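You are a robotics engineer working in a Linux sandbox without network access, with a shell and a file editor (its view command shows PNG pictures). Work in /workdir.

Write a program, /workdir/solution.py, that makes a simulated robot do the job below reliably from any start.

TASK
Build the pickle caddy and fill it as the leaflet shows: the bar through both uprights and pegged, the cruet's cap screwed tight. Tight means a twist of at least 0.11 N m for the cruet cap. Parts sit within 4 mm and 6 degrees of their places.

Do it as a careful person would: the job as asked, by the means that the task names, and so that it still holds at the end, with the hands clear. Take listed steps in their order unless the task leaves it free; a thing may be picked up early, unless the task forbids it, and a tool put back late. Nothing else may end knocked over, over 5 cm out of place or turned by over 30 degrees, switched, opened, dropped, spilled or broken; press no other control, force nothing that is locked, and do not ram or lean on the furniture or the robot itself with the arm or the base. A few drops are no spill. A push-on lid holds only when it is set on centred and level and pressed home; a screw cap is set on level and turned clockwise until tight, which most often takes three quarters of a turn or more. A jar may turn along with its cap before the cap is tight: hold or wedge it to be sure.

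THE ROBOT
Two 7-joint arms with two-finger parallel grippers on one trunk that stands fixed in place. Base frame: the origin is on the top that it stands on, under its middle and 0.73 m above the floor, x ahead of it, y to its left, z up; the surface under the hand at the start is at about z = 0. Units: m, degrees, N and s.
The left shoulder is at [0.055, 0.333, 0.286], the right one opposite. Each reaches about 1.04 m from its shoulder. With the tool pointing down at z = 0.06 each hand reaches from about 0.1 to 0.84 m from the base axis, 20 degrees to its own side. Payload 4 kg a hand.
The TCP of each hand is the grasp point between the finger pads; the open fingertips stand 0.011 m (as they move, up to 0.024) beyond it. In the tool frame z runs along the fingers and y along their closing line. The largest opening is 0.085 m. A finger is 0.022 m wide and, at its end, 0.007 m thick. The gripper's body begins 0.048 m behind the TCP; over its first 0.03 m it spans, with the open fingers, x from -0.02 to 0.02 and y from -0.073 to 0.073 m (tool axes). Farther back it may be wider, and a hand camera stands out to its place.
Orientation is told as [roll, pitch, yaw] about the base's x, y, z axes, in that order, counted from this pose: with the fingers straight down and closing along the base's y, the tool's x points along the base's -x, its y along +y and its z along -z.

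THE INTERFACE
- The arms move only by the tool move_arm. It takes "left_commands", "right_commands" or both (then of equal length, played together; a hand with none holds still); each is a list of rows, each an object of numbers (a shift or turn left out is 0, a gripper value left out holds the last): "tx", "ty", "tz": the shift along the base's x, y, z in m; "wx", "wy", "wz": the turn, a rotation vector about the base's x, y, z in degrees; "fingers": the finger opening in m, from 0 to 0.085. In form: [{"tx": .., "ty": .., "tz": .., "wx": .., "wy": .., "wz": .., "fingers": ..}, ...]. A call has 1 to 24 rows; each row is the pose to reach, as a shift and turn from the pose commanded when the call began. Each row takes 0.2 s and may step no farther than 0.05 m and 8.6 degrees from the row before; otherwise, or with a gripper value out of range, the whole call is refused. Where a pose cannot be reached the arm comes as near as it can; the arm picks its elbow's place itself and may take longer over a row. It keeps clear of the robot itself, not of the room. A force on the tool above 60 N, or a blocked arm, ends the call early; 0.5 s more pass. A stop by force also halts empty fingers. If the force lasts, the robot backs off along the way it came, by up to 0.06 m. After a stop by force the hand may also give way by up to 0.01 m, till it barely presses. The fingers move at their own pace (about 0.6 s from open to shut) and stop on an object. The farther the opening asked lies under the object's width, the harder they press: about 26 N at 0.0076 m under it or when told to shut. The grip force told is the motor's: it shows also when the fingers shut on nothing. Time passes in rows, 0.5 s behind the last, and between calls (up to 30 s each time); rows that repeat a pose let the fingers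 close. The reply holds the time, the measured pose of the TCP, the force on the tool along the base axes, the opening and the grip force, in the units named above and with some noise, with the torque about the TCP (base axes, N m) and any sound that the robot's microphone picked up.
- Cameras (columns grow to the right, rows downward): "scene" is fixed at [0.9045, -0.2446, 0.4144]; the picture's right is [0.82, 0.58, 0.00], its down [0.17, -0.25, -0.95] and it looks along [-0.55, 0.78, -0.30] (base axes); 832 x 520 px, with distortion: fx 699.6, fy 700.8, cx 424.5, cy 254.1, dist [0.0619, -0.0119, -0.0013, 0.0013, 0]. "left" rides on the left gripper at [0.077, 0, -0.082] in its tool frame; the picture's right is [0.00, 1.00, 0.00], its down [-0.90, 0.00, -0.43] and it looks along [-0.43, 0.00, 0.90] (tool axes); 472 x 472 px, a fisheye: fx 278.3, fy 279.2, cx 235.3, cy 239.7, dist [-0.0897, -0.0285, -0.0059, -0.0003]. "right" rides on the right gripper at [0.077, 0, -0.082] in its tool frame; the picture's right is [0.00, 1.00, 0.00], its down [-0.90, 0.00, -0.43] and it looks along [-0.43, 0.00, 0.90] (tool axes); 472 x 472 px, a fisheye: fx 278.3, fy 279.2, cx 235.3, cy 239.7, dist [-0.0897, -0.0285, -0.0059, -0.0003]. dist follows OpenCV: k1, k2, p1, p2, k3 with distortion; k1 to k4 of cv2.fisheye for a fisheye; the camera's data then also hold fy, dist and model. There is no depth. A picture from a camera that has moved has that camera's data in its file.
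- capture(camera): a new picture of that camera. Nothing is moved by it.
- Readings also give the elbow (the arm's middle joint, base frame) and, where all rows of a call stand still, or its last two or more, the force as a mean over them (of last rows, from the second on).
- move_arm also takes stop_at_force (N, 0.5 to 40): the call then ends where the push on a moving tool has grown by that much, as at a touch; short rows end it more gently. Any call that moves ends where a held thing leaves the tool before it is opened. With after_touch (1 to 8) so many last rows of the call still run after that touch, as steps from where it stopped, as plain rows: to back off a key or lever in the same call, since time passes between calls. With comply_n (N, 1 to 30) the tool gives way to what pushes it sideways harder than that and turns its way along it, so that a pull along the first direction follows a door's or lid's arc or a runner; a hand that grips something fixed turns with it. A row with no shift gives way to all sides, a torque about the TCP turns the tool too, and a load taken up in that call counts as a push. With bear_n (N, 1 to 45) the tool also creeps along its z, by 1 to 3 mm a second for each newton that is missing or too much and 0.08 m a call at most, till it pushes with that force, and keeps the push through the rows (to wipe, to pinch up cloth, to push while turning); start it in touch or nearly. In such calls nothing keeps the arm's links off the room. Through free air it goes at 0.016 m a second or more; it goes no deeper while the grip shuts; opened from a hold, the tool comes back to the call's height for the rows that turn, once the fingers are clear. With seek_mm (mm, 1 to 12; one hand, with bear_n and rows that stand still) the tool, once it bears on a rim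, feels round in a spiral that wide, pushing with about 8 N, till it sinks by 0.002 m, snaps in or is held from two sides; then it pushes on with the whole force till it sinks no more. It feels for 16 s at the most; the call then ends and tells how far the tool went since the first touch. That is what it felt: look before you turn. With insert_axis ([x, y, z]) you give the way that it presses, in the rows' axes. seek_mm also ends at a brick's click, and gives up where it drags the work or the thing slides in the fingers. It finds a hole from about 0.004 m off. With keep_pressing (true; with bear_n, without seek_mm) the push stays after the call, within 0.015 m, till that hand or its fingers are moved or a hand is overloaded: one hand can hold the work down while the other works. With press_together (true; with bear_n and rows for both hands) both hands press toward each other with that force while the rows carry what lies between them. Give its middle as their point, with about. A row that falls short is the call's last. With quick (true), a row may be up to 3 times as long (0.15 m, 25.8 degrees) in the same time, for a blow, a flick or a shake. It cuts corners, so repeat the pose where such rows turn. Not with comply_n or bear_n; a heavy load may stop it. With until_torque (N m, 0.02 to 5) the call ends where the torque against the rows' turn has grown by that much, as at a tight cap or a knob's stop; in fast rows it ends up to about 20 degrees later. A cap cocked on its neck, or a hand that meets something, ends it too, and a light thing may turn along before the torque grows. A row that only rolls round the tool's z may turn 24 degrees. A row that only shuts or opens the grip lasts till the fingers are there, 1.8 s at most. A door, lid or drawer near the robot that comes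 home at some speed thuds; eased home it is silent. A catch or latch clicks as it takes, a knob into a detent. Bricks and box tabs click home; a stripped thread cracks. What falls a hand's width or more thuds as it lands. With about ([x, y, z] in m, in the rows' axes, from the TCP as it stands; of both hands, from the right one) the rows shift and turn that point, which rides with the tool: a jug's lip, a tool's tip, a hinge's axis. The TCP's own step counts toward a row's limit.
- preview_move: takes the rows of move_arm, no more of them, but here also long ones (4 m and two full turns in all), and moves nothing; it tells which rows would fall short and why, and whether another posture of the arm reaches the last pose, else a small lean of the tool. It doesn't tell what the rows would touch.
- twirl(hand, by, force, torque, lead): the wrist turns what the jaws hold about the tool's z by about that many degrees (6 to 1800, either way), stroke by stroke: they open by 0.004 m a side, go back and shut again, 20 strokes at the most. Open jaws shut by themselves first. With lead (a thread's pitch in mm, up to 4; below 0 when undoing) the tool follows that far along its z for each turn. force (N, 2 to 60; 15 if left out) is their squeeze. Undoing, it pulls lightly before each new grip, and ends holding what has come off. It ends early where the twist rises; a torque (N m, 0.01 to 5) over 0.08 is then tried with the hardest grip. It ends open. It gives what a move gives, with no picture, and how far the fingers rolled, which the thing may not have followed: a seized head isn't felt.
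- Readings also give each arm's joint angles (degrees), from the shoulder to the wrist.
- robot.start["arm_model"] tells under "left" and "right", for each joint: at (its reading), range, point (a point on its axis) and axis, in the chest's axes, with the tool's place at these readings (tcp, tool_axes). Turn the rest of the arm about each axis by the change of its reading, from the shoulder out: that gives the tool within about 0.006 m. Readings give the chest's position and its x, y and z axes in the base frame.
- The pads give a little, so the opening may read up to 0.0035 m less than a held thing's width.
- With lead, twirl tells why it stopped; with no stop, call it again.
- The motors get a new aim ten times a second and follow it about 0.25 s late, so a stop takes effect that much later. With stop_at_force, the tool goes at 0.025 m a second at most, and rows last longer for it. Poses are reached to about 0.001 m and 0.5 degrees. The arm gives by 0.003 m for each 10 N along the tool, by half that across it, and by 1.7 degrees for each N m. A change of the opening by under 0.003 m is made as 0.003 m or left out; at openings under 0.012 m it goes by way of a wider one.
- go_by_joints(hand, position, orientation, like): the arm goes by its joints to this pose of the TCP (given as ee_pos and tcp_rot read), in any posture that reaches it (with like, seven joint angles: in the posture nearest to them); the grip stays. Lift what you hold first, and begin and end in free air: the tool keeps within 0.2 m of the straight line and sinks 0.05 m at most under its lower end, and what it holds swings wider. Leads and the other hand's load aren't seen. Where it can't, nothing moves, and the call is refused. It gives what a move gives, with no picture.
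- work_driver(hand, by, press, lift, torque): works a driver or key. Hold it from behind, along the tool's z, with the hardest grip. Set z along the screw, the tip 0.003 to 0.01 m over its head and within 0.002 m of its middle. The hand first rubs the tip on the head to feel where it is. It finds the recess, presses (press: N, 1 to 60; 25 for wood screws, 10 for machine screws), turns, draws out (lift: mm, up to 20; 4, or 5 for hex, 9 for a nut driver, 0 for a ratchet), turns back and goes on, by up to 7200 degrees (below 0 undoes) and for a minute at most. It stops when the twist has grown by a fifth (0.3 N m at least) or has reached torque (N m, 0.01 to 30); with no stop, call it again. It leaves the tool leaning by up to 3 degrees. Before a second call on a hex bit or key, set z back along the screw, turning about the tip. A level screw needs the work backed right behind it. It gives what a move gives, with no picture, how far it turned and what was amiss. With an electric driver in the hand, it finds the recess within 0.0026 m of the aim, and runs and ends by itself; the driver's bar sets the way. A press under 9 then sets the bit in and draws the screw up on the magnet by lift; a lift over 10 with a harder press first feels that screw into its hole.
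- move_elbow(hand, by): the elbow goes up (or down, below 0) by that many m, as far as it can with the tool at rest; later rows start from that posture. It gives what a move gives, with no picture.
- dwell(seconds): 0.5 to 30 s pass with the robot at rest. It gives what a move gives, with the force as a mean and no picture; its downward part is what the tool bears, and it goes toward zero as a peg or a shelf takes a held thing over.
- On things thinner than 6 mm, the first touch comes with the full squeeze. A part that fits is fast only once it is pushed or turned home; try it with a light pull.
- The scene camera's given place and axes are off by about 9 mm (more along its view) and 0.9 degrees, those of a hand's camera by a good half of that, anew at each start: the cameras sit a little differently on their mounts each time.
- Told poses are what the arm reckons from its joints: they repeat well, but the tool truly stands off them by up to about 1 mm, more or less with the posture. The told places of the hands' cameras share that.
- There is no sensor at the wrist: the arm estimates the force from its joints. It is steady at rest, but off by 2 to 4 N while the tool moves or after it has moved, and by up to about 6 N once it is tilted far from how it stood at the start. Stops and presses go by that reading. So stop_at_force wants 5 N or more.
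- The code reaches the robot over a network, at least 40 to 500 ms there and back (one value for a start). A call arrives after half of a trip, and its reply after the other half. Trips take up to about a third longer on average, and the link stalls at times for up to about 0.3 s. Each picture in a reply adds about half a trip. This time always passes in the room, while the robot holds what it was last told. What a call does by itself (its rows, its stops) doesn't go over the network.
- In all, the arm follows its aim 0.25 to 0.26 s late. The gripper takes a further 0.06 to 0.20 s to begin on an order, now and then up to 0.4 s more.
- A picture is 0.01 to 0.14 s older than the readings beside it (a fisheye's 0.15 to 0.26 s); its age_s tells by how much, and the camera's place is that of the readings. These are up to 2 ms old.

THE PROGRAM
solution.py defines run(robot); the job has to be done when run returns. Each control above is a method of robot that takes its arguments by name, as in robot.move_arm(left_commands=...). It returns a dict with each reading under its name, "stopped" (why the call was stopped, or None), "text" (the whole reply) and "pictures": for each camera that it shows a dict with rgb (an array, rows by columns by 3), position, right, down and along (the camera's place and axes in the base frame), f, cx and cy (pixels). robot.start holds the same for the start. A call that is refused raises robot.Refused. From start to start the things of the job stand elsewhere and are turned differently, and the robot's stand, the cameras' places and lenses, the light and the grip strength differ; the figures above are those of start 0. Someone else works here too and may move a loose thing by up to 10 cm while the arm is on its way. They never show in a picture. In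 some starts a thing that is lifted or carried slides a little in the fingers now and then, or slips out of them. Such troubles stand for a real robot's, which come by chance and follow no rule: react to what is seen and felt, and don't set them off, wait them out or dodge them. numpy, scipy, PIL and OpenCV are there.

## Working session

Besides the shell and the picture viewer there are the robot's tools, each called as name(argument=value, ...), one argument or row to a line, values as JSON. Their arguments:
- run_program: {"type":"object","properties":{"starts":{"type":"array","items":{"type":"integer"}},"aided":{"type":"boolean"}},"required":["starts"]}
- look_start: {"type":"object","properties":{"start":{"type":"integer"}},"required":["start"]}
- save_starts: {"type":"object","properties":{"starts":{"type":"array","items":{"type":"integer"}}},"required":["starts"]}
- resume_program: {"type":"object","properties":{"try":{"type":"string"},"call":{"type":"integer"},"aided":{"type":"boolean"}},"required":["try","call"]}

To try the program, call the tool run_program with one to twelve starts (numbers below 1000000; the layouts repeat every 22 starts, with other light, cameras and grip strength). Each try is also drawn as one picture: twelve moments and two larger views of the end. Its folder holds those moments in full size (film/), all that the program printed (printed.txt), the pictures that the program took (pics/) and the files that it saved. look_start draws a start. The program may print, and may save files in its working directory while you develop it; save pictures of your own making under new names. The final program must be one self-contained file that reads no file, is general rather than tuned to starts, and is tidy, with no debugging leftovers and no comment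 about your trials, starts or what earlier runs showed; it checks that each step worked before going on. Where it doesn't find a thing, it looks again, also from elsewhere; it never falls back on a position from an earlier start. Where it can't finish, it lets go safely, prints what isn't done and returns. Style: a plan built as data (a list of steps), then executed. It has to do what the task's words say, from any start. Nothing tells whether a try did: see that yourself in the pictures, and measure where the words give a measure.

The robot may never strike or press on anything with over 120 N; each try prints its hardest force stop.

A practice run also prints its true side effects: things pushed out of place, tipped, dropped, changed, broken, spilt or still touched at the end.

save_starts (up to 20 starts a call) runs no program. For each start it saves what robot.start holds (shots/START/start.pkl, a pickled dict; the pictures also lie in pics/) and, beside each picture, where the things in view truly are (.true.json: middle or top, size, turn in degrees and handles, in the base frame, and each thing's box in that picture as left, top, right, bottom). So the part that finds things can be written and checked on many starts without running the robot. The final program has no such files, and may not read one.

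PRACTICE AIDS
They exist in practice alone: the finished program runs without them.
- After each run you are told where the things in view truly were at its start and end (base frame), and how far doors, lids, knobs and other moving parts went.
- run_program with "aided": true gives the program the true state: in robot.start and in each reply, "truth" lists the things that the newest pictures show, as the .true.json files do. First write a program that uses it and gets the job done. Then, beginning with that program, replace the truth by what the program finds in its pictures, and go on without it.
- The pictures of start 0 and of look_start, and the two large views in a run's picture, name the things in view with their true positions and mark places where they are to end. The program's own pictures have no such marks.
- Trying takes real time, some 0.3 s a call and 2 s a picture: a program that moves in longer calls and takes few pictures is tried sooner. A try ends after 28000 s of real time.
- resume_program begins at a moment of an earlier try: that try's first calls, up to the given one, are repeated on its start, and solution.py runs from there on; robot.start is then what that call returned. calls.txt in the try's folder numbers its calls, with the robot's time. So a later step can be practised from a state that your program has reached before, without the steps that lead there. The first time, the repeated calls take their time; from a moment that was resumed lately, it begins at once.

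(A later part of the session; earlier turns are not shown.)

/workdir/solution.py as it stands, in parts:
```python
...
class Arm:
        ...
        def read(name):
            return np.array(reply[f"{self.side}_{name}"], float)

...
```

```bash
cd /workdir && ./build.sh && wc -l solution.py && cat src/10_geometry.py && cat src/40_find.py
```

```text
2463 solution.py
"""Builds the pickle caddy with the left arm and fills it as its leaflet shows.

The parts are found by fitting their known shapes to pictures of the hand camera. The job is
the list PLAN at the end of this file; each step is planned, carried out and checked in turn.
Lengths are in metres and angles in radians, but for tables that say otherwise.
"""
import functools
import itertools
from dataclasses import dataclass, field, replace

import cv2
import numpy as np
from scipy.spatial.transform import Rotation

MM = 0.001
DEG = np.pi / 180
X, Y, Z = np.eye(3)


class Trouble(Exception):
    """An attempt at a step did not work out."""


# ---------------------------------------------------------------- geometry

def norm(v):
    return np.sqrt(np.einsum("...i,...i", v, v))


def unit(v):
    v = np.asarray(v, float)
    return v / np.maximum(norm(v)[..., None], 1e-12)


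def turn(vector):
    return Rotation.from_rotvec(vector).as_matrix()


def turn_vector(rotation):
    return Rotation.from_matrix(rotation).as_rotvec()


def swing(a, b):
    """The smallest rotation that takes direction a to direction b."""
    axis = np.cross(a, b)
    if norm(axis) < 1e-9:
        axis = np.cross(a, X if abs(a[0]) < 0.9 else Y)
    return turn(unit(axis) * angle_between(a, b))


def angle_between(a, b):
    return np.arctan2(norm(np.cross(a, b)), np.dot(a, b))


def wrap(angle):
    return (angle + np.pi) % (2 * np.pi) - np.pi


def frame(position=(0, 0, 0), rotation=None):
    pose = np.eye(4)
    pose[:3, 3] = position
    if rotation is not None:
        pose[:3, :3] = rotation
    return pose


def inverse(pose):
    return frame(-pose[:3, 3] @ pose[:3, :3], pose[:3, :3].T)


def carry(pose, points):
    """Points given in the pose's axes, told in the outer axes."""
    return points @ pose[:3, :3].T + pose[:3, 3]


def local(pose, points):
    """Points given in the outer axes, told in the pose's axes."""
    return (points - pose[:3, 3]) @ pose[:3, :3]


def shifted(pose, shift):
    return frame(pose[:3, 3] + shift, pose[:3, :3])


def turned(pose, rotation, about):
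    return frame(about + rotation @ (pose[:3, 3] - about), rotation @ pose[:3, :3])


def heading(direction):
    return np.arctan2(direction[1], direction[0])


def level(angle):
    return np.array([np.cos(angle), np.sin(angle), 0.0])


def tilt_of(pose):
    return angle_between(pose[:3, 2], Z)


def spread(low, high, step):
    """Evenly spaced middles of the pieces into which low..high is cut."""
    count = max(1, int(np.ceil((high - low) / step)))
    return low + (np.arange(count) + 0.5) * (high - low) / count


# ---------------------------------------------------------------- solids

class Solid:
    """A shape with a bounding box (low, high), a signed distance, skin points and edges."""
    low = high = skin = None
    round = False

    @property
    def middle(self):
        return (self.low + self.high) / 2

    @property
    def radius(self):
        return norm(self.high - self.low) / 2

    def cuts(self, starts, directions, near, far, depth=0.15 * MM):
        """Which rays pass through the solid between the distances near and far."""
        slopes = np.where(np.abs(directions) < 1e-9, 1e-9, directions)
        a, b = (self.low + depth - starts) / slopes, (self.high - depth - starts) / slopes
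        enter = np.maximum(np.minimum(a, b).max(axis=1), near)
        leave = np.minimum(np.maximum(a, b).min(axis=1), far)
        hit = leave > enter
        if hit.any():
            steps = enter[hit, None] + (leave - enter)[hit, None] * spread(0, 1, 1 / 24)
            points = starts[hit, None] + steps[..., None] * directions[hit, None]
            hit[hit] = self.distance(points).min(axis=1) < -depth
        return hit


class Lathe(Solid):
    """A solid of revolution about z; its profile (radius, height in mm) runs from foot to top."""
    round = True
    CELL, BORDER = 0.25 * MM, 10 * MM

    def __init__(self, profile):
        self.profile = np.array(profile, float) * MM
        radius, height = self.profile.max(axis=0)
        self.low, self.high = np.array([-radius, -radius, 0]), np.array([radius, radius, height])
        runs = np.diff(self.profile, axis=0)
        self.normals = unit(np.c_[runs[:, 1], -runs[:, 0]])
        self.table = self._distance_table(radius, height)
        rings = [a + t * run for a, run in zip(self.profile, runs)
                 for t in np.r_[0, spread(0, 1, 5 * MM / norm(run))]]
        self.skin = np.vstack([self._ring(r, z, 5 * MM)[0] for r, z in rings])

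    def _distance_table(self, radius, height):
        r, z = np.meshgrid(np.arange(0, radius + self.BORDER, self.CELL),
                           np.arange(-self.BORDER, height + self.BORDER, self.CELL), indexing="ij")
        grid = np.stack([r, z], axis=-1)
        nearest, inside = np.full(r.shape, np.inf), np.zeros(r.shape, bool)
        for a, b in zip(self.profile, self.profile[1:]):
            t = np.clip((grid - a) @ (b - a) / ((b - a) @ (b - a)), 0, 1)
            nearest = np.minimum(nearest, norm(grid - a - t[..., None] * (b - a)))
            if a[1] != b[1]:
                crossing = a[0] + (z - a[1]) * (b[0] - a[0]) / (b[1] - a[1])
                inside ^= ((a[1] > z) != (b[1] > z)) & (r < crossing)
        return np.where(inside, -nearest, nearest)

    @staticmethod
    def _ring(r, z, step):
        angles = spread(0, 2 * np.pi, min(step / max(r, MM), 30 * DEG))
        outward = np.c_[np.cos(angles), np.sin(angles), 0 * angles]
        return r * outward + z * Z, outward

    def distance(self, points):
        r = np.hypot(points[..., 0], points[..., 1]) / self.CELL
        z = (points[..., 2] + self.BORDER) / self.CELL
        i, j = np.minimum(r, self.table.shape[0] - 1), np.clip(z, 0, self.table.shape[1] - 1)
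        beyond = np.hypot(r - i, z - j) * self.CELL
        near = self.table[np.rint(i).astype(int), np.rint(j).astype(int)]
        return np.where(beyond > 0, np.maximum(near + 0.7 * beyond, beyond + self.BORDER * 0.9), near)

    def edges(self, eye, step):
        """Points and tangents of the rims and outlines that face the eye."""
        points, tangents = [], []
        for (r, z), before, after in zip(self.profile[1:-1], self.normals, self.normals[1:]):
            if before[0] * after[1] - before[1] * after[0] <= 0:
                continue
            ring, outward = self._ring(r, z, step)
            sight = np.c_[np.sum((eye - ring) * outward, axis=1), eye[2] - ring[:, 2]]
            first, second = sight @ before > 0, sight @ after > 0
            keep = (first | second) if before @ after < 0.6 else (first != second)
            points.append(ring[keep])
            tangents.append(np.cross(Z, outward[keep]))
        for a, b, (out, up) in zip(self.profile, self.profile[1:], self.normals):
            grazing = (a[0] - up * (eye[2] - a[1]) / max(out, 1e-6)) / max(norm(eye[:2]), 1e-6)
            if out < 0.1 or abs(grazing) >= 1:
                continue
            along = a + spread(0, 1, step / norm(b - a))[:, None] * (b - a)
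            for side in (-1, 1):
                outward = level(heading(eye) + side * np.arccos(grazing))
                points.append(along[:, :1] * outward + along[:, 1:] * Z)
                tangents.append(np.tile(unit((b - a)[0] * outward + (b - a)[1] * Z), (len(along), 1)))
        return np.vstack(points), np.vstack(tangents)


def box_distance(points, low, high):
    gap = np.maximum(low - points, points - high)
    return np.sqrt(np.square(np.maximum(gap, 0)).sum(axis=-1)) + np.minimum(gap.max(axis=-1), 0)


class Blocks(Solid):
    """Boxes (x0, x1, y0, y1, z0, z1) less box holes and upright bores (x, y, r, floor), in mm."""

    def __init__(self, boxes, holes=(), bores=(), outlined=True):
        self.boxes = [np.reshape(b, (3, 2)).T * MM for b in boxes]
        self.holes = [np.reshape(b, (3, 2)).T * MM for b in holes]
        self.bores = np.reshape(bores, (-1, 4)) * MM
        self.low = np.min([b[0] for b in self.boxes], axis=0)
        self.high = np.max([b[1] for b in self.boxes], axis=0)
        if outlined:
            self.lines = self._outer_edges()
            self.skin = self._skin()

    def distance(self, points):
        d = np.min([box_distance(points, *b) for b in self.boxes], axis=0)
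        for hole in self.holes:
            d = np.maximum(d, -box_distance(points, *hole))
        for x, y, r, floor in self.bores:
            wall = r - np.hypot(points[..., 0] - x, points[..., 1] - y)
            d = np.maximum(d, np.minimum(wall, points[..., 2] - floor))
        return d

    def _outer_edges(self):
        points, tangents = [], []
        holes = [np.clip(hole, self.low, self.high) for hole in self.holes]
        for box, axis, i, j in itertools.product(self.boxes + holes, range(3), (0, 1), (0, 1)):
            u, v = (axis + 1) % 3, (axis + 2) % 3
            line = np.zeros((len(spread(*box[:, axis], MM)), 3))
            line[:, axis], line[:, u], line[:, v] = spread(*box[:, axis], MM), box[i, u], box[j, v]
            filled = sum(self.distance(line + 0.2 * MM * (a * np.eye(3)[u] + b * np.eye(3)[v])) < 0
                         for a in (-1, 1) for b in (-1, 1))
            points.append(line[filled == 1])
            tangents.append(np.tile(np.eye(3)[axis], (len(points[-1]), 1)))
        for x, y, r, _ in self.bores:
            ring, outward = Lathe._ring(r, self.high[2], MM)
            points.append(ring + (x, y, 0))
            tangents.append(np.cross(Z, outward))
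        return np.vstack(points), np.vstack(tangents)

    def _skin(self):
        step = max(4 * MM, self.radius / 14)
        points = [self.lines[0][::int(step / MM)]]
        for box, axis, side in itertools.product(self.boxes, range(3), (0, 1)):
            ticks = [box[side:side + 1, k] if k == axis else spread(*box[:, k], step) for k in range(3)]
            face = np.array(list(itertools.product(*ticks)))
            points.append(face[np.abs(self.distance(face)) < 1e-6])
        return np.vstack(points)

    def edges(self, eye, step):
        every = max(1, int(round(step / MM)))
        return self.lines[0][every // 2::every], self.lines[1][every // 2::every]


# ---------------------------------------------------------------- finding things

MAP_CELL = 3 * MM
BASE_AREA = np.array([[-0.12], [0.12]])


def ground(points, others):
    """The height of what lies under the points: the table, the board or the base."""
    height = np.zeros(points.shape[:-1])
    for slab in (other for other in others if other.solid in (BOARD, BASE)):
        over = np.all(np.abs(local(slab.pose, points)[..., :2]) < slab.solid.high[:2], axis=-1)
        height[over] = np.maximum(height[over], slab.pose[2, 3] + slab.solid.high[2])
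    return height


def settled(solid, rotations, spot, others):
    """For each rotation, the pose in which the solid touches the ground with its middle over the spot."""
    middle = solid.skin.mean(axis=0)
    points = np.einsum("kij,nj->kni", rotations, solid.skin - middle) + (spot[0], spot[1], 0)
    heights = (ground(points, others) - points[..., 2]).max(axis=1)
    return [frame((spot[0], spot[1], z) - rotation @ middle, rotation) for z, rotation in zip(heights, rotations)]


def landed(thing, others):
    """The pose in which the thing ends if it falls straight down."""
    pose, fall = thing.pose, -2 * MM * Z
    while pose[2, 3] > 0 and gaps(carry(pose, thing.solid.skin) + fall, others).min() > -1.5 * MM:
        pose = shifted(pose, fall)
    return pose


def propped(solid, rotation, spot, others):
    """The lowest pose of a flat solid over the spot, where it may lean on an edge."""
    leans = np.array(list(itertools.product(np.arange(-16, 17, 2), np.arange(-16, 17, 2), [0])))
    poses = settled(solid, Rotation.from_rotvec(leans * DEG).as_matrix() @ rotation, spot, others)
    return min(poses, key=lambda pose: carry(pose, solid.skin.mean(axis=0))[2])


def plain_rests(solid):
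    """The poses in which a solid stands or lies on the board."""
    if solid is BOARD:
        return [frame()]
    rotations = [np.eye(3)]
    if solid in (CRUET, SHAKER, UPRIGHT, PEG):
        rotations.append(turn(90 * DEG * Y))
    return [shifted(pose, BOARD_TOP * Z) for pose in settled(solid, np.array(rotations), (0, 0), [])]


def round_rests(solid, spot, others):
    """The poses in which a round solid over that spot tips no further."""
    poses = []
    for yaw in spread(0, np.pi, 18 * DEG):
        rotations = Rotation.from_rotvec(np.radians(np.arange(0, 360, 6))[:, None] * level(yaw)).as_matrix()
        ring = settled(solid, rotations, spot, others)
        heights = np.array([carry(pose, solid.skin.mean(axis=0))[2] for pose in ring])
        lowest = np.min([np.roll(heights, k) for k in (-2, -1, 1, 2)], axis=0)
        poses += [pose for pose, stays in zip(ring, heights < lowest + 0.3 * MM) if stays]
    return poses


def telling_pixels(view, paint, others):
    """The pixels that show neither the hand, nor a known part, nor the floor beyond the table."""
    mask = view.past_hand.copy()
    for other in others:
        if other.solid is TABLE:
            mask *= 1 - view.paint("brown red") * (view.table_x > other.pose[0, 3] - 2 * MM)
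        elif other.solid is BASE and paint != "wood":
            continue
        elif other.name in PARTS and (other.centre - view.eye) @ view.pose[:3, 2] > 50 * MM:
            cv2.fillConvexPoly(mask, view.hull(other.skin), 0)
    return mask


def paint_map(views, masks, paint, points):
    """How well each point suits the paint, as a mean over the views."""
    total, weight = 0.0, 2.0
    for view, mask in zip(views, masks):
        pixels = view.pixels(points)
        seen = view.shows(pixels) * sample(mask, pixels) / np.maximum(norm(points - view.eye), 0.3) ** 2
        total, weight = total + seen * sample(view.paint(paint), pixels), weight + seen
    return (total / weight).astype(np.float32)


def map_cells(area):
    xs, ys = np.meshgrid(*(np.arange(low, high, MAP_CELL) for low, high in area.T), indexing="ij")
    return np.stack([xs, ys, 0 * xs], axis=-1)


def table_edge(views, board):
    """The x at which the grey of the table ends in front of the board."""
    cells = map_cells(board.centre[:2] + np.array([[0.16, -0.36], [0.4, 0.36]]))
    grey = np.median(paint_map(views, [view.past_hand for view in views], "grey", cells), axis=1)
    return cells[np.argmax(np.cumsum(grey - 0.5)), 0, 0]


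def leaflet_pose(views, board):
    """Where the leaflet leans behind the board, whose edge must not be taken for its foot."""
    def trial(behind, aside):
        foot = board.centre * (1, 1, 0) + (-behind * MM, aside * MM, 0)
        leaflet = Thing("leaflet", LEAFLET, "grey", frame(foot, turn(LEAFLET_SLOPE * Y)))
        score = fit(leaflet, views, at_rest(leaflet), (), (9, 6, 4, 2.5, 2))
        return score - 0.2 * (board.distance(leaflet.pose[:3, 3]) < 12 * MM), leaflet.pose

    return best(trial(behind, aside) for behind in (170, 185, 200) for aside in range(-150, 151, 25))[1]


def footprint_kernel(points):
    """Weights that reward paint just within the points' hull and punish it just outside."""
    half = int(norm(points).max() / MAP_CELL) + 7
    inside = np.zeros((2 * half + 1, 2 * half + 1), np.uint8)
    hull = cv2.convexHull(np.rint(16 * (points[:, ::-1] / MAP_CELL + half)).astype(np.int32))
    cv2.fillConvexPoly(inside, hull, 1, shift=4)
    brush = cv2.getStructuringElement(cv2.MORPH_ELLIPSE, (11, 11))
    outer, inner = cv2.dilate(inside, brush) - inside, inside - cv2.erode(inside, brush)
    return (inner / inner.sum() - 0.85 * outer / outer.sum()).astype(np.float32)


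def guesses(thing, views, area, others, count, floors=(TABLE, BOARD)):
    """Rough poses at which the paint seen from above suits the thing's footprint, best first."""
    cells, masks = map_cells(area), [telling_pixels(view, thing.paint, others) for view in views]
    cells[..., 2] = np.maximum(ground(cells, [other for other in others if other.solid in floors]) - BOARD_TOP, 0)
    solid, found = thing.solid, []
    for rest in plain_rests(solid):
        skin = carry(rest, solid.skin)
        low, high = np.percentile(skin[:, 2], (50, 85))
        image = np.minimum(*(paint_map(views, masks, thing.paint, cells + height * Z) for height in (low, high)))
        outline = skin[(skin[:, 2] > low - 15 * MM) & (skin[:, 2] < high + 15 * MM)]
        step = min(30 * DEG, 8 * MM / norm(outline[:, :2]).max())
        yaws = np.arange(-np.pi / 2, np.pi / 2, step)
        if solid.round and tilt_of(rest) < DEG:
            yaws = yaws[:1]
        scores = np.array([cv2.filter2D(image, -1, footprint_kernel((outline @ turn(yaw * Z).T)[:, :2]),
                                        borderType=cv2.BORDER_REPLICATE) for yaw in yaws])
        peaks = scores.max(axis=0)
        if solid in RACKS and tilt_of(rest) < DEG:  # it stands only in a rack, and the racks are on the board
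            peaks *= ground(cells, others) > 0
        for other in (other for other in others if other.solid not in floors):
            near = norm((cells - other.centre)[..., :2]) < other.solid.radius + 30 * MM
            peaks[near] *= other.distance(cells[near] + low * Z) > 0.7 * solid.high[:2].min()
        for _ in range(count):
            cell = np.unravel_index(peaks.argmax(), peaks.shape)
            found.append((peaks[cell], frame(cells[cell], turn(yaws[scores[:, cell[0], cell[1]].argmax()] * Z)) @ rest))
            peaks[norm(cells - cells[cell]) < min(solid.radius * 1.3, 60 * MM)] = 0
    found.sort(key=lambda guess: -guess[0])
    return [pose for score, pose in found[:count] if score > max(0.06, 0.4 * found[0][0])]


def outline_guesses(thing, views, base, count=12):
    """Rough poses on the base at which the edges seen there suit the outline of a flat thing, whatever its paint."""
    rest = shifted(plain_rests(thing.solid)[-1], BASE.high[2] * Z)
    outline = carry(rest, thing.solid.lines[0])
    outline = outline[outline[:, 2] > outline[:, 2].max() - MM]
    cells, half = map_cells(base.centre[:2] + BASE_AREA), int(norm(outline[:, :2]).max() / MAP_CELL) + 1
    image, found = paint_map(views, [view.past_hand for view in views], "edge", cells + outline[0, 2] * Z), []
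    for yaw in spread(0, 2 * np.pi, 3 * DEG):
        spots = (outline @ turn(yaw * Z).T)[:, :2] / MAP_CELL
        kernel = np.histogram2d(*spots.T, bins=np.arange(-half - 0.5, half + 1))[0]
        scores = cv2.filter2D(image, -1, kernel - cv2.GaussianBlur(kernel, (0, 0), 2), borderType=cv2.BORDER_CONSTANT)
        found.append((scores.max(), frame(cells.reshape(-1, 3)[scores.argmax()], turn(yaw * Z)) @ rest))
    return [pose for _, pose in sorted(found, key=lambda guess: -guess[0])[:count]]


def best_views(views, point, count=4):
    """The nearest views that show the point."""
    def shows(view):
        pixel = view.pixels(point[None])
        return view.shows(pixel)[0] and sample(view.past_hand, pixel)[0] > 0.5

    return sorted(filter(shows, views), key=lambda view: norm(view.eye - point))[:count]


class Cover:
    """Tells for a pose how well a thing's silhouettes cover its paint and nothing else."""

    def __init__(self, thing, views, others):
        self.thing, self.views, self.images = thing, views, []
        for view in views:
            paint, distance = view.paint(thing.paint), norm(thing.centre - view.eye)
            image = (paint - 0.45) * view.past_hand
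            for other in others:
                if other.name in PARTS and (other.centre - view.eye) @ view.pose[:3, 2] > 30 * MM:
                    within = cv2.fillConvexPoly(np.zeros_like(paint), view.hull(other.skin), 1) > 0
                    if within.any() and paint[within].mean() > 0.5:
                        image[within] = 0
            self.images.append(image * distance ** 2)

    def __call__(self, pose):
        total, points = 0.0, carry(pose, self.thing.solid.skin[::3])
        for view, image in zip(self.views, self.images):
            hull = view.hull(points)
            left, top = np.maximum(hull.min(axis=0)[0], 0)
            right, bottom = hull.max(axis=0)[0] + 1
            patch = image[top:max(bottom, top), left:max(right, left)]
            if patch.size:
                total += np.sum(patch * cv2.fillConvexPoly(np.zeros_like(patch), hull - (left, top), 1))
        return total

    def slid(self, pose):
        """The pose, shifted over the ground to where it covers best."""
        for step in np.array([8, 6, 4, 2.5, 1.5]) * MM:
            pose = max([pose] + [shifted(pose, step * level(way)) for way in spread(0, 2 * np.pi, 61 * DEG)], key=self)
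        return pose

    def freed(self, pose):
        """The pose, shifted and turned in any way to where it covers best."""
        solid, score = self.thing.solid, self(pose)
        for step in np.array([12, 12, 8, 8, 8, 5, 5, 5, 3, 3, 3, 2, 2]) * MM:
            for way in np.vstack([np.eye(6), -np.eye(6)]) * step:
                trial = shifted(turned(pose, turn(way[3:] / solid.radius), carry(pose, solid.middle)), way[:3])
                score, pose = best([(score, pose), (self(trial), trial)])
        return pose


def ways_to_lie(thing, views, others, thorough):
    """The poses near the thing's rough one that are worth a close fit."""
    solid, middle = thing.solid, thing.solid.skin.mean(axis=0)
    spot = carry(thing.pose, middle)
    if solid is BOARD:
        return [thing.pose]
    cover = Cover(thing, views, others)
    if not solid.round:
        yaws = (0, 180) if solid is BASE or tilt_of(thing.pose) > DEG else (0, 60, 120) if solid is PEG else (0,)
        rotations = np.array([turn(yaw * DEG * Z) @ thing.pose[:3, :3] for yaw in yaws])
        if solid is BAR:
            rotations = np.array([turn(heading(thing.pose[:3, 0]) * Z) @ turn(roll * DEG * X) for roll in (0, 90)])
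        poses = settled(solid, rotations, spot, [other for other in others if other.solid is BOARD])
        if solid in RACKS and tilt_of(thing.pose) > 45 * DEG:
            poses += [cover.slid(propped(solid, rotation, spot, others)) for rotation in rotations]
        elif solid is UPRIGHT:
            poses += [shifted(poses[0], aside * MM * poses[0][:3, 0]) for aside in (-6, 6)]
        return poses
    spot = carry(cover.slid(frame((spot[0], spot[1], ground(spot[None], others)[0]))), middle)
    chosen = [frame((spot[0], spot[1], ground(spot[None], others)[0]))]
    rests = sorted(round_rests(solid, spot, others), key=cover, reverse=True)
    count, fineness = (20, 0.4 * DEG) if thorough else (2, DEG)
    for low, high, apart in ((5, 45, 12), (45, 110, 50), (110, 181, 40))[:2 if solid in (CROCK, CRUET) else 3]:
        kind = []
        for pose in (pose for pose in rests if low < tilt_of(pose) / DEG < high):
            if len(kind) < count and all(angle_between(pose[:3, 2], other[:3, 2]) > apart * fineness for other in kind):
                kind.append(pose)
        chosen += kind + [pose @ frame(2 * middle, turn(np.pi * X)) for pose in kind if solid is SHAKER and low == 45]
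    return chosen[:1] + [cover.slid(pose) for pose in chosen[1:]]


def at_rest(thing):
    """How far a thing that rests in about this pose may differ from it."""
    if thing.solid in (BASE, BOARD, LEAFLET, BAR):
        return Belief(thing.pose, (20, 20, 0.01), (0.01, 0.01, 10))
    if not thing.solid.round and tilt_of(thing.pose) < 3 * DEG:
        return Belief(turned(thing.pose, swing(thing.pose[:3, 2], Z), thing.centre), (8, 8, 0.2), (0.4, 0.4, 15))
    if not thing.solid.round and abs(thing.pose[2, 0]) > np.cos(1.5 * DEG):
        return Belief(thing.pose, (8, 8, 0.2), (0.4, 0.4, 15))
    if tilt_of(thing.pose) < DEG or (abs(tilt_of(thing.pose) - 90 * DEG) < DEG and thing.solid in (CRUET, SHAKER)):
        return Belief(thing.pose, (8, 8, 0.05), (0.02, 0.02, 15))
    return Belief(thing.pose, (8, 8, 1.5), (5, 5, 15))


def match(thing, views, others, thorough=False):
    """Fits the thing from a rough pose, whichever way it lies; tells how well that went, and the pose."""
    def doubt(trial):
        twins = [other.centre for other in others if (other.solid, other.paint) == (thing.solid, thing.paint)]
        return 0.25 * wrong_marks(trial, views, others) + any(norm(twin - trial.centre) < 10 * MM for twin in twins)

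    reaches = (9, 6, 4, 2.5, 2)
    if thing.solid not in (BASE, BOARD):
        views, reaches = best_views(views, thing.centre), (6, 4, 2.5, 2)
    trials = [thing.at(pose) for pose in ways_to_lie(thing, views, others, thorough)]
    results = [(fit(trial, views, at_rest(trial), others, reaches) - doubt(trial), trial.pose) for trial in trials]
    return max(results, key=lambda result: result[0] - 0.04 * (tilt_of(result[1]) > DEG) - 0.03 * tilt_of(result[1]))


def search(thing, views, others, area, count=3, thorough=False):
    """Fits of the thing in the area, as pairs of how well it fits and its pose, best first."""
    results = [match(thing.at(pose), views, others, thorough) for pose in guesses(thing, views, area, others, count)]
    return sorted(results, key=lambda result: -result[0])


def search_base(thing, views, others, base):
    """Fits of the thing where it may have come to rest on the base."""
    if thing.paint != "wood":
        poses = guesses(thing, views, base.centre[:2] + BASE_AREA, others, 2, (TABLE, BOARD, BASE))
        poses = [pose for pose in poses if base.distance(pose[:3, 3]) < 25 * MM]
        return [match(thing.at(pose), views, others, True) for pose in poses]
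    middle = thing.solid.skin.mean(axis=0)
    trials = [thing.at(propped(thing.solid, pose[:3, :3], carry(pose, middle), others))
              for pose in outline_guesses(thing, views, base)]
    return [(fit(trial, views, at_rest(trial), others), trial.pose) for trial in trials]


def tumbled(thing, views, others):
    """Fits a thing that may lean on anything and be turned in any way; tells how well that went, and the pose."""
    solid, cover, starts, results = thing.solid, Cover(thing, views, others), [], []
    centre = carry(cover.freed(thing.pose), solid.middle)
    poses = [frame(centre - rotation @ solid.middle, rotation) for rotation in Rotation.random(600, 0).as_matrix()]
    poses = [pose for pose in poses if solid not in (CROCK, CRUET) or tilt_of(pose) < 100 * DEG]
    for pose in [thing.pose] + sorted(poses, key=cover, reverse=True):
        angles = (gap_between(aligned(thing.at(pose), other), pose)[1] for other in starts)
        if len(starts) < 24 and all(angle > 25 * DEG for angle in angles):
            starts.append(pose)
    for pose in starts:
        trial = thing.at(cover.freed(pose))
        score = fit(trial, views, Belief(trial.pose, (8, 8, 8), (15, 15, 15)), others, (8, 6, 4, 2.5, 2))
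        unfounded = abs(gaps(trial.skin, others).min())
        score -= 0.25 * wrong_marks(trial, views, others) + 0.3 * ramp(unfounded, 2 * MM, 10 * MM)
        edges = sum(len(Outline(view, trial, others)) for view in views)
        results.append(((score - 0.25) * np.sqrt(edges) - 0.3 * tilt_of(trial.pose), (score, trial.pose)))
    return best(results)[1]


def search_bar(thing, views, others, bar):
    """Fits the thing where it may have come to rest on top of the caddy."""
    cells = np.array(list(itertools.product(spread(-125, 125, 4), spread(-26, 26, 4), spread(10, 46, 4)))) * MM
    cells = carry(bar.pose, cells)
    cells = cells[np.all([other.distance(cells) > (12 * MM if other.solid is PEG else 0) for other in others], axis=0)]
    image = paint_map(views, [view.past_hand for view in views], thing.paint, cells)
    centre = cells[image >= 0.85 * image.max()].mean(axis=0)
    return tumbled(thing.at(frame(centre - thing.solid.middle)), best_views(views, centre), others)


def missing(thing, view, others):
    """Whether the view shows none of the thing's paint where the thing should be in plain sight."""
    points = carry(thing.pose, thing.solid.skin[::max(1, len(thing.solid.skin) // 60)])
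    points = points[view.shows(view.pixels(points)) & (norm(points - view.eye) < 0.45)]
    pixels = view.pixels(points[~view.hidden(points, view.hand + others, 3 * MM)])
    return len(pixels) > 35 and sample(view.paint(thing.paint), pixels).mean() < 0.1
```

```bash
cd /workdir && cat src/55_plan.py
```

```text
# ---------------------------------------------------------------- reach and room of the left hand

SHOULDER = np.array([0.055, 0.333, 0.286])
UPPER_ARM, FOREARM, HAND_LENGTH, WRIST_RADIUS = 0.421, 0.314, 0.309, 0.082
SHORTEST_SPAN, LONGEST_SPAN = 0.275, 0.718
APPROACH = 50 * MM
MARGINS = 14 * MM, 4 * MM  # the room that is kept on the way, and the least that will do


def polar(tool):
    """The wrist's bearing, radius and height about the shoulder, the tool's roll and its lean."""
    wrist = backed(tool, HAND_LENGTH)[:3, 3] - SHOULDER
    lean = swing(-Z, tool[:3, 2])
    yaw = heading(-lean.T @ tool[:3, 0])
    return np.r_[heading(wrist), norm(wrist[:2]), wrist[2], wrap(heading(wrist) - yaw - np.pi),
                 turn(-yaw * Z) @ turn_vector(lean)]


def from_polar(values):
    bearing, radius, height, roll = values[:4]
    rotation = turn((bearing - roll - np.pi) * Z) @ tool_axes(0, values[4:])
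    return backed(frame(SHOULDER + radius * level(bearing) + height * Z, rotation), -HAND_LENGTH)


def column_gap(tool):
    """How near the hand comes to an arm's column. The robot keeps it off them as if it were wide open."""
    near = [axis for axis in SHOULDER[:2] * [(1, 1), (1, -1)] if norm(tool[:2, 3] - axis) < 0.3]
    return min((norm(hand_points(tool, WIDE_OPEN)[:, :2] - axis).min() for axis in near), default=1) - COLUMN.high[0]


def strain(tool):
    """How awkward a pose is for the arm; infinite where it is out of reach."""
    wrist = backed(tool, HAND_LENGTH)[:3, 3] - SHOULDER
    span = norm(wrist)
    if not SHORTEST_SPAN < span < LONGEST_SPAN or tool[2, 2] > -np.cos(63 * DEG):
        return np.inf
    droop = np.arccos((span ** 2 + FOREARM ** 2 - UPPER_ARM ** 2) / (2 * span * FOREARM))
    bend = angle_between(turn(droop * unit(np.cross(Z, wrist))) @ wrist, tool[:3, 2])
    roll, gap = polar(tool)[3], column_gap(tool)
    if bend > 108 * DEG or abs(roll) > 172 * DEG or abs(heading(wrist)) > 125 * DEG or gap < 8 * MM:
        return np.inf
    stretch = ramp(span, 0.66, LONGEST_SPAN) + ramp(span, 0.32, SHORTEST_SPAN)
    return (roll / (130 * DEG)) ** 4 + stretch ** 2 + 3 * ramp(gap, 15 * MM, 8 * MM)


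@functools.cache
def hand_skin(millimetres):
    """Points all over the hand at that opening, and round the wrist."""
    points = [(WRIST_RADIUS * Rotation.random(150, 0).apply(Z) - HAND_LENGTH * Z) / MM]
    for box in hand_boxes(millimetres * MM):
        ends = np.reshape(box, (3, 2))
        step = np.interp(ends[2, 1], (-250, -165, -60, -10), (24, 14, 7, 4))
        grid = np.stack(np.meshgrid(*(np.linspace(a, b, int((b - a) / step) + 2) for a, b in ends)), axis=-1)
        points.append(grid[np.any((grid == ends[:, 0]) | (grid == ends[:, 1]), axis=-1)])
    return np.vstack(points) * MM


def hand_points(tool, opening):
    return carry(tool, hand_skin(round(opening / MM)))


def gaps(points, things, enough=20 * MM):
    """How near the points come to each thing, as far as that is under enough."""
    found = [enough]
    low, high = points.min(axis=0), points.max(axis=0)
    for thing in things:
        if box_distance(thing.centre, low, high) < thing.solid.radius + enough:
            seen = local(thing.pose, points)
            near = seen[np.all((seen > thing.solid.low - enough) & (seen < thing.solid.high + enough), axis=1)]
            found.append(thing.solid.distance(near).min(initial=enough))
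    return np.array(found)


def crowding(points, things):
    """How closely things crowd round the points; infinite where one touches."""
    found = gaps(points, things, 12 * MM)
    return np.inf if found.min() < 0.9 * MM else 3 * np.sum((1 - found / (12 * MM)) ** 2)


def shoulder_crowding(tool, things):
    """How closely the leaflet crowds the shoulder's housing, which sinks as the arm stretches."""
    wrist = backed(tool, HAND_LENGTH)[:3, 3] - SHOULDER
    rise = np.arccos((wrist @ wrist + UPPER_ARM ** 2 - FOREARM ** 2) / (2 * norm(wrist) * UPPER_ARM))
    aside = unit(np.cross(Z, wrist))
    housing = SHOULDER + 55 * MM * unit(turn(-rise * aside) @ wrist) + 50 * MM * aside
    return sum(3 * ramp(thing.distance(housing), 55 * MM, 50 * MM) for thing in things if thing.solid is LEAFLET_STAND)


def route(start, goal, body, things):
    """Poses from start to goal, round the shoulder, never under the bar, and just high enough for the body to pass."""
    def in_the_open(tool):
        poses = (backed(tool, distance) for distance in np.arange(0, 0.12, 10 * MM))
        return next((pose for pose in poses if gaps(carry(pose, body), roofed).min() > MARGINS[1]), tool)

    def raised(values, lift):
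        height = values[2] + lift
        radius = np.clip(values[1], *np.sqrt(np.maximum(np.square([SHORTEST_SPAN, 0.727]) - height ** 2, 0)))
        return from_polar(np.r_[values[0], radius, height, values[3:]])

    roofed = [Thing("under the bar", UNDER_BAR, pose=thing.pose) for thing in things
              if thing.solid is BAR and thing.centre[2] > 0.1]
    first, last = in_the_open(start), in_the_open(goal)
    a, b = polar(first), polar(last)
    count = int(max(gap_between(first, last)[0] / (20 * MM), norm((b - a)[3:]) / (9 * DEG))) + 2
    ways, lifts = np.linspace(a, b, count), []
    for values in ways:
        clear = (lift for margin, lift in itertools.product(MARGINS, np.arange(0, 0.3, 10 * MM))
                 if gaps(carry(raised(values, lift), body), things + roofed, margin).min() >= margin)
        lifts.append(next(clear, None))
    if None in lifts:
        raise Trouble("there is no free way for the hand")
    rising = np.minimum(np.maximum.accumulate(lifts), np.maximum.accumulate(lifts[::-1])[::-1])
    lifts = np.max([rising, np.r_[rising[1:], 0], np.r_[0, rising[:-1]]], axis=0)
    return [start, first] + [raised(values, lift) for values, lift in zip(ways, lifts)] + [last, goal]


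def leans(*tilts):
    """No lean, and leans to all sides by those angles (degrees)."""
    return [np.zeros(3)] + [tilt * DEG * level(way) for tilt in tilts for way in spread(0, 2 * np.pi, 45 * DEG)]


def viewpoints(thing, others, opening, near):
    """Two tool poses from which the camera sees the thing closely and from different sides."""
    point, offers, chosen = thing.centre, [], []
    for yaw, lean, distance in itertools.product(spread(0, 2 * np.pi, 20 * DEG), leans(18, 36), (70 * MM, 110 * MM)):
        tool = backed(frame(point, tool_axes(yaw, lean)), distance + min(thing.solid.radius, 70 * MM))
        cost = strain(tool) + (norm(lean) / (20 * DEG)) ** 2 + 10 * distance
        if cost < np.inf:
            offers.append((cost + 4 * (not marks_facing(thing, carry(tool, CAMERA_PLACE))), tool))
    for _ in range(2):
        roll = polar(chosen[-1] if chosen else near)[3]
        for _, tool in sorted(offers, key=lambda offer: offer[0] + 0.4 * abs(polar(offer[1])[3] - roll)):
            eye = carry(tool, CAMERA_PLACE)
            sight = np.linspace(point, eye, 40)[6:]
            apart = all(angle_between(eye - point, carry(other, CAMERA_PLACE) - point) > 27 * DEG for other in chosen)
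            in_sight = apart and gaps(sight, others).min() > 8 * MM
            if in_sight and gaps(hand_points(tool, opening), others).min() > 16 * MM:
                chosen.append(tool)
                break
    return chosen


# ---------------------------------------------------------------- ways to hold the parts

ALL_ROUND, FINELY_ROUND = tuple(range(0, 360, 15)), tuple(range(0, 360, 5))
BY_FACES, BY_EDGES = (90, 270), (0, 180)
SLANTS = sorted({side * slant for slant in (0, 10, 15, 20, 32, 45, 57, 72, 90, 105, 120, 135) for side in (1, -1)})


@dataclass(frozen=True)
class Grip:
    """A point of a part between the pads, how far the tips reach past it, and the part's width there (mm)."""
    point: tuple
    depth: float
    width: float
    spins: tuple = ALL_ROUND
    cost: float = 0.0
    play: float = 18.0

    @property
    def opening(self):
        return min(WIDE_OPEN, (self.width + self.play) * MM)

    def tool(self, spin, slant):
        """The tool's pose in the part's axes."""
        over = frame(np.multiply(self.point, MM), tool_axes(0, slant * DEG * Y))
        return frame(rotation=turn(spin * DEG * Z)) @ backed(over, fingertip(self.width * MM) - self.depth * MM)

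    @functools.cache
    def bite(self, solid, slant):
        """The area (square mm) over which a pad bears on the part."""
        pad = np.array(list(itertools.product(spread(-11, 11, 1), [self.width / 2 - 1.5], spread(-38, 0, 1))))
        points = carry(self.tool(self.spins[0], slant), pad * MM + fingertip(self.width * MM) * Z)
        return np.sum(solid.distance(points) < 0)


GRIPS = {
    CROCK: [Grip((0, 0, 38), 10, 56)],
    CRUET: [Grip((0, 0, 41), 9, 46)],
    SHAKER: [Grip((0, 0, 66), 12, 34), Grip((0, 0, 62), 6, 34, cost=1)],
    LID: [Grip((0, 0, 20), 6.5, 15.6), Grip((0, 0, 21), 3, 15.6, cost=3), Grip((0, 0, 6), 2, 56, cost=8)],
    CAP: [Grip((0, 0, 8), 5.5, 32), Grip((0, 0, 9), 3, 32, FINELY_ROUND, 2), Grip((0, 0, 9), 0, 32, FINELY_ROUND, 5)],
    UPRIGHT: [Grip((0, 0, 125), 20, 56, BY_EDGES), Grip((0, 0, 123), 19, 10, BY_FACES, 6),
              Grip((0, 0, 80), 3.5, 56, BY_EDGES, 7), Grip((0, 0, 85), -2.9, 56, BY_EDGES, 7),
              Grip((0, 0, 85), -6, 56, BY_EDGES, 8)],
    PEG: [Grip((0, 0, 44), 5.5, 7, BY_FACES), Grip((0, 0, 45), 5.5, 24, BY_EDGES, 3),
          Grip((0, 0, 38), 2, 24, BY_EDGES, 7), Grip((0, 0, 38), -1.2, 24, BY_EDGES, 10),
          Grip((0, 0, 28), -4.7, 24, BY_EDGES, 8), Grip((0, 0, 46), -4.7, 24, BY_EDGES, 8),
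          Grip((0, 0, 25), -8.1, 24, BY_EDGES, 9), Grip((0, 0, 49), -8.1, 24, BY_EDGES, 9),
          Grip((0, 0, 38), 2, 24, BY_EDGES, 10, 8), Grip((0, 0, 52), 2, 24, BY_EDGES, 11, 8),
          Grip((0, 0, 22), 2, 24, BY_EDGES, 11, 8), Grip((0, 0, 8), 2, 7, BY_EDGES, 11, 8)],
    BAR: [Grip((along, 0, 0), 5, 16, (0, 180), abs(along) / 15) for along in (0, 35, -35, 65, -65, 90, -90)],
}


@dataclass
class Hold:
    """How to take a thing to a goal: the grip, and the tool's poses where it takes and where it leaves it."""
    cost: float
    grip: Grip
    take: np.ndarray
    leave: np.ndarray
    goal: np.ndarray


def easy_poses(thing, grip, slant, others, opening):
    """The least awkward few tool poses for that grip on the thing, each with its cost."""
    pose, axis, found = thing.pose, thing.pose[:3, 2], []
    if thing.solid.round:  # spun so that the first of the grips closes level
        pose = frame(pose[:3, 3], swing(Z, axis) @ turn(heading(axis) * Z))
    tools = [pose @ grip.tool(spin, slant) for spin in grip.spins]
    costs = [strain(tool) + strain(backed(tool, APPROACH)) + 12 * (1 + tool[2, 2]) ** 2 for tool in tools]
    for cost, tool in sorted(zip(costs, tools), key=lambda offer: offer[0]):
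        if cost == np.inf or (len(found) > 2 and cost > sorted(c for c, _ in found)[2]):
            break
        swept = np.vstack([hand_points(tool, grip.width * MM), hand_points(shifted(tool, 20 * MM * Z), grip.width * MM)]
                          + [hand_points(backed(tool, share * APPROACH), opening) for share in (0, 0.5, 1)])
        cost += crowding(swept, others) + shoulder_crowding(tool, others)
        if cost < np.inf and thing.distance(hand_points(tool, opening)).min() > 2 * MM:
            found.append((cost, tool))
    return found


def find_hold(thing, goals, others, grips, avoid=(), most_slant=180):
    """The best way to take the thing, in one grip, to the first of the goals that it can be taken to; or None."""
    @functools.cache
    def takes(grip, slant):
        """Tool poses that are like one to avoid cost more."""
        def tried(tool):
            return sum(all(np.less(gap_between(tool, pose), (20 * MM, 25 * DEG))) for pose in avoid)

        found = easy_poses(thing, grip, slant, others, grip.opening) if grip.bite(thing.solid, slant) > 15 else []
        return [(cost + 4 * tried(tool) ** 2, tool) for cost, tool in found]

    slants = [slant for slant in SLANTS if abs(slant) <= most_slant]
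    offers = sorted(((grip.cost + abs(slant) / 9, grip, slant) for grip in grips for slant in slants),
                    key=lambda offer: offer[0])
    if not any(takes(grip, slant) for _, grip, slant in offers):
        return None
    for goal in goals:
        chosen = None
        for base_cost, grip, slant in offers:
            if chosen and base_cost > chosen.cost:
                break
            leaves = takes(grip, slant) and easy_poses(thing.at(goal), grip, slant, others, (grip.width + 9) * MM)
            for (a, take), (b, leave) in itertools.product(takes(grip, slant), leaves):
                rolling = abs(polar(take)[3] - polar(leave)[3]) * (0.2 + 2 * norm(leave[:2, 2]))
                if chosen is None or base_cost + a + b + rolling < chosen.cost:
                    chosen = Hold(base_cost + a + b + rolling, grip, take, leave, goal)
        if chosen:
            return chosen
    return None


def roomy_shifts(thing, others):
    """Level shifts that bring the thing to more room and within easy reach, touching nothing; the best first."""
    lifted, offers = thing.skin + 2 * MM * Z, []
    standing = [other for other in others if carry(other.pose, other.solid.high)[2] > lifted[:, 2].min() + 3 * MM
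                or other.solid not in (BOARD, TABLE)]
    edge = next(other.pose[0, 3] for other in others if other.solid is TABLE)
    least = min(gaps(lifted, others).min(), MM) - 0.3 * MM
    for way, length in itertools.product(map(level, np.radians(ALL_ROUND)), np.array([10, 30, 55, 80]) * MM):
        end, swept = thing.centre + length * way, np.vstack([lifted + gone * way for gone in spread(0, length, 6 * MM)])
        if end[0] < max(edge - 0.55 * thing.solid.radius, thing.centre[0] + MM) and gaps(swept, others).min() > least:
            cramp = np.sum((1 - gaps(lifted + length * way, standing, 70 * MM) / (70 * MM)) ** 2)
            stretch = max(abs(norm((end - SHOULDER)[:2]) - 0.48) - 0.15, 0)
            offers.append((cramp + 10 * stretch + length, length * way))
    return [shift for _, shift in sorted(offers, key=lambda offer: offer[0])]


def find_drag(thing, others):
    """A pose of the shut hand with its tips on top of the thing, and a shift that drags it into the open; or None."""
    def free(tools):
        """If the thing slips away, the hand sinks, and must not come down on anything tall."""
        tall = [other for other in others if other.centre[2] > 80 * MM]
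        return all(crowding(hand_points(tool, SHUT), others) + strain(tool) < np.inf
                   and crowding(hand_points(shifted(tool, -20 * MM * Z), SHUT), tall) < np.inf for tool in tools)

    def frees(shift):
        moved = thing.at(shifted(thing.pose, shift))
        return any(easy_poses(moved, grip, slant, others, grip.opening) for grip in GRIPS[thing.solid]
                   for slant in SLANTS if grip.bite(thing.solid, slant) > 60)

    def bearing(lean, spot, yaw):
        axes = tool_axes(yaw, lean)
        return backed(frame(spot + np.abs(axes[2, :2]) @ (11, 7) * MM * Z, axes), fingertip(SHUT))

    if thing.solid in RACKS and tilt_of(thing.pose) < 20 * DEG:  # it stands in a rack
        return None
    top = thing.skin[thing.skin[:, 2] > thing.skin[:, 2].max() - 2 * MM]
    spots = [top.mean(axis=0)] + [0.3 * top.mean(axis=0) + 0.7 * top[np.argmax(top @ way)] for way in (X, Y, -X, -Y)]
    tools = itertools.starmap(bearing, itertools.product(leans(12, 22, 32), spots, spread(0, 2 * np.pi, 20 * DEG)))
    tools = list(itertools.islice((tool for tool in tools if free([tool, backed(tool, APPROACH)])), 30))
    tools.sort(key=lambda tool: crowding(hand_points(tool, SHUT), others) + strain(tool)
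               + 200 * norm(carry(tool, fingertip(SHUT) * Z) - spots[0]))
    shifts = roomy_shifts(thing, others) if tools else []
    for shift in itertools.chain(filter(frees, shifts), shifts):
        for tool in tools:
            way = line(tool, shifted(tool, shift), 12 * MM)
            if free([backed(way[-1], APPROACH)] + way):
                return tool, shift
    return None
```

```bash
cd /workdir && python3 -c "import ast;ast.parse(open('solution.py').read())" && grep -n -i -E "truth|open\(|imwrite|debug|trace|start [0-9]|trial[s]? (show|run)|TODO|pickle\.|print\(" solution.py | head -30; awk 'length>120' solution.py | wc -l; cp solution.py dev/solution_055.py; md5sum solution.py
```

```text
1172:    def in_the_open(tool):
1183:    first, last = in_the_open(start), in_the_open(goal)
2182:        print("not done: the cap is screwed down, but was not felt to be tight")
2434:            print(f"{step.part}: {trouble}")
2461:        print(trouble)
2463:    print("not done: " + ", ".join(step.part for step in to_do) if to_do else "the caddy is built and filled")
0
05d1442a36fbb8ddb1125fca2351b778  solution.py
```

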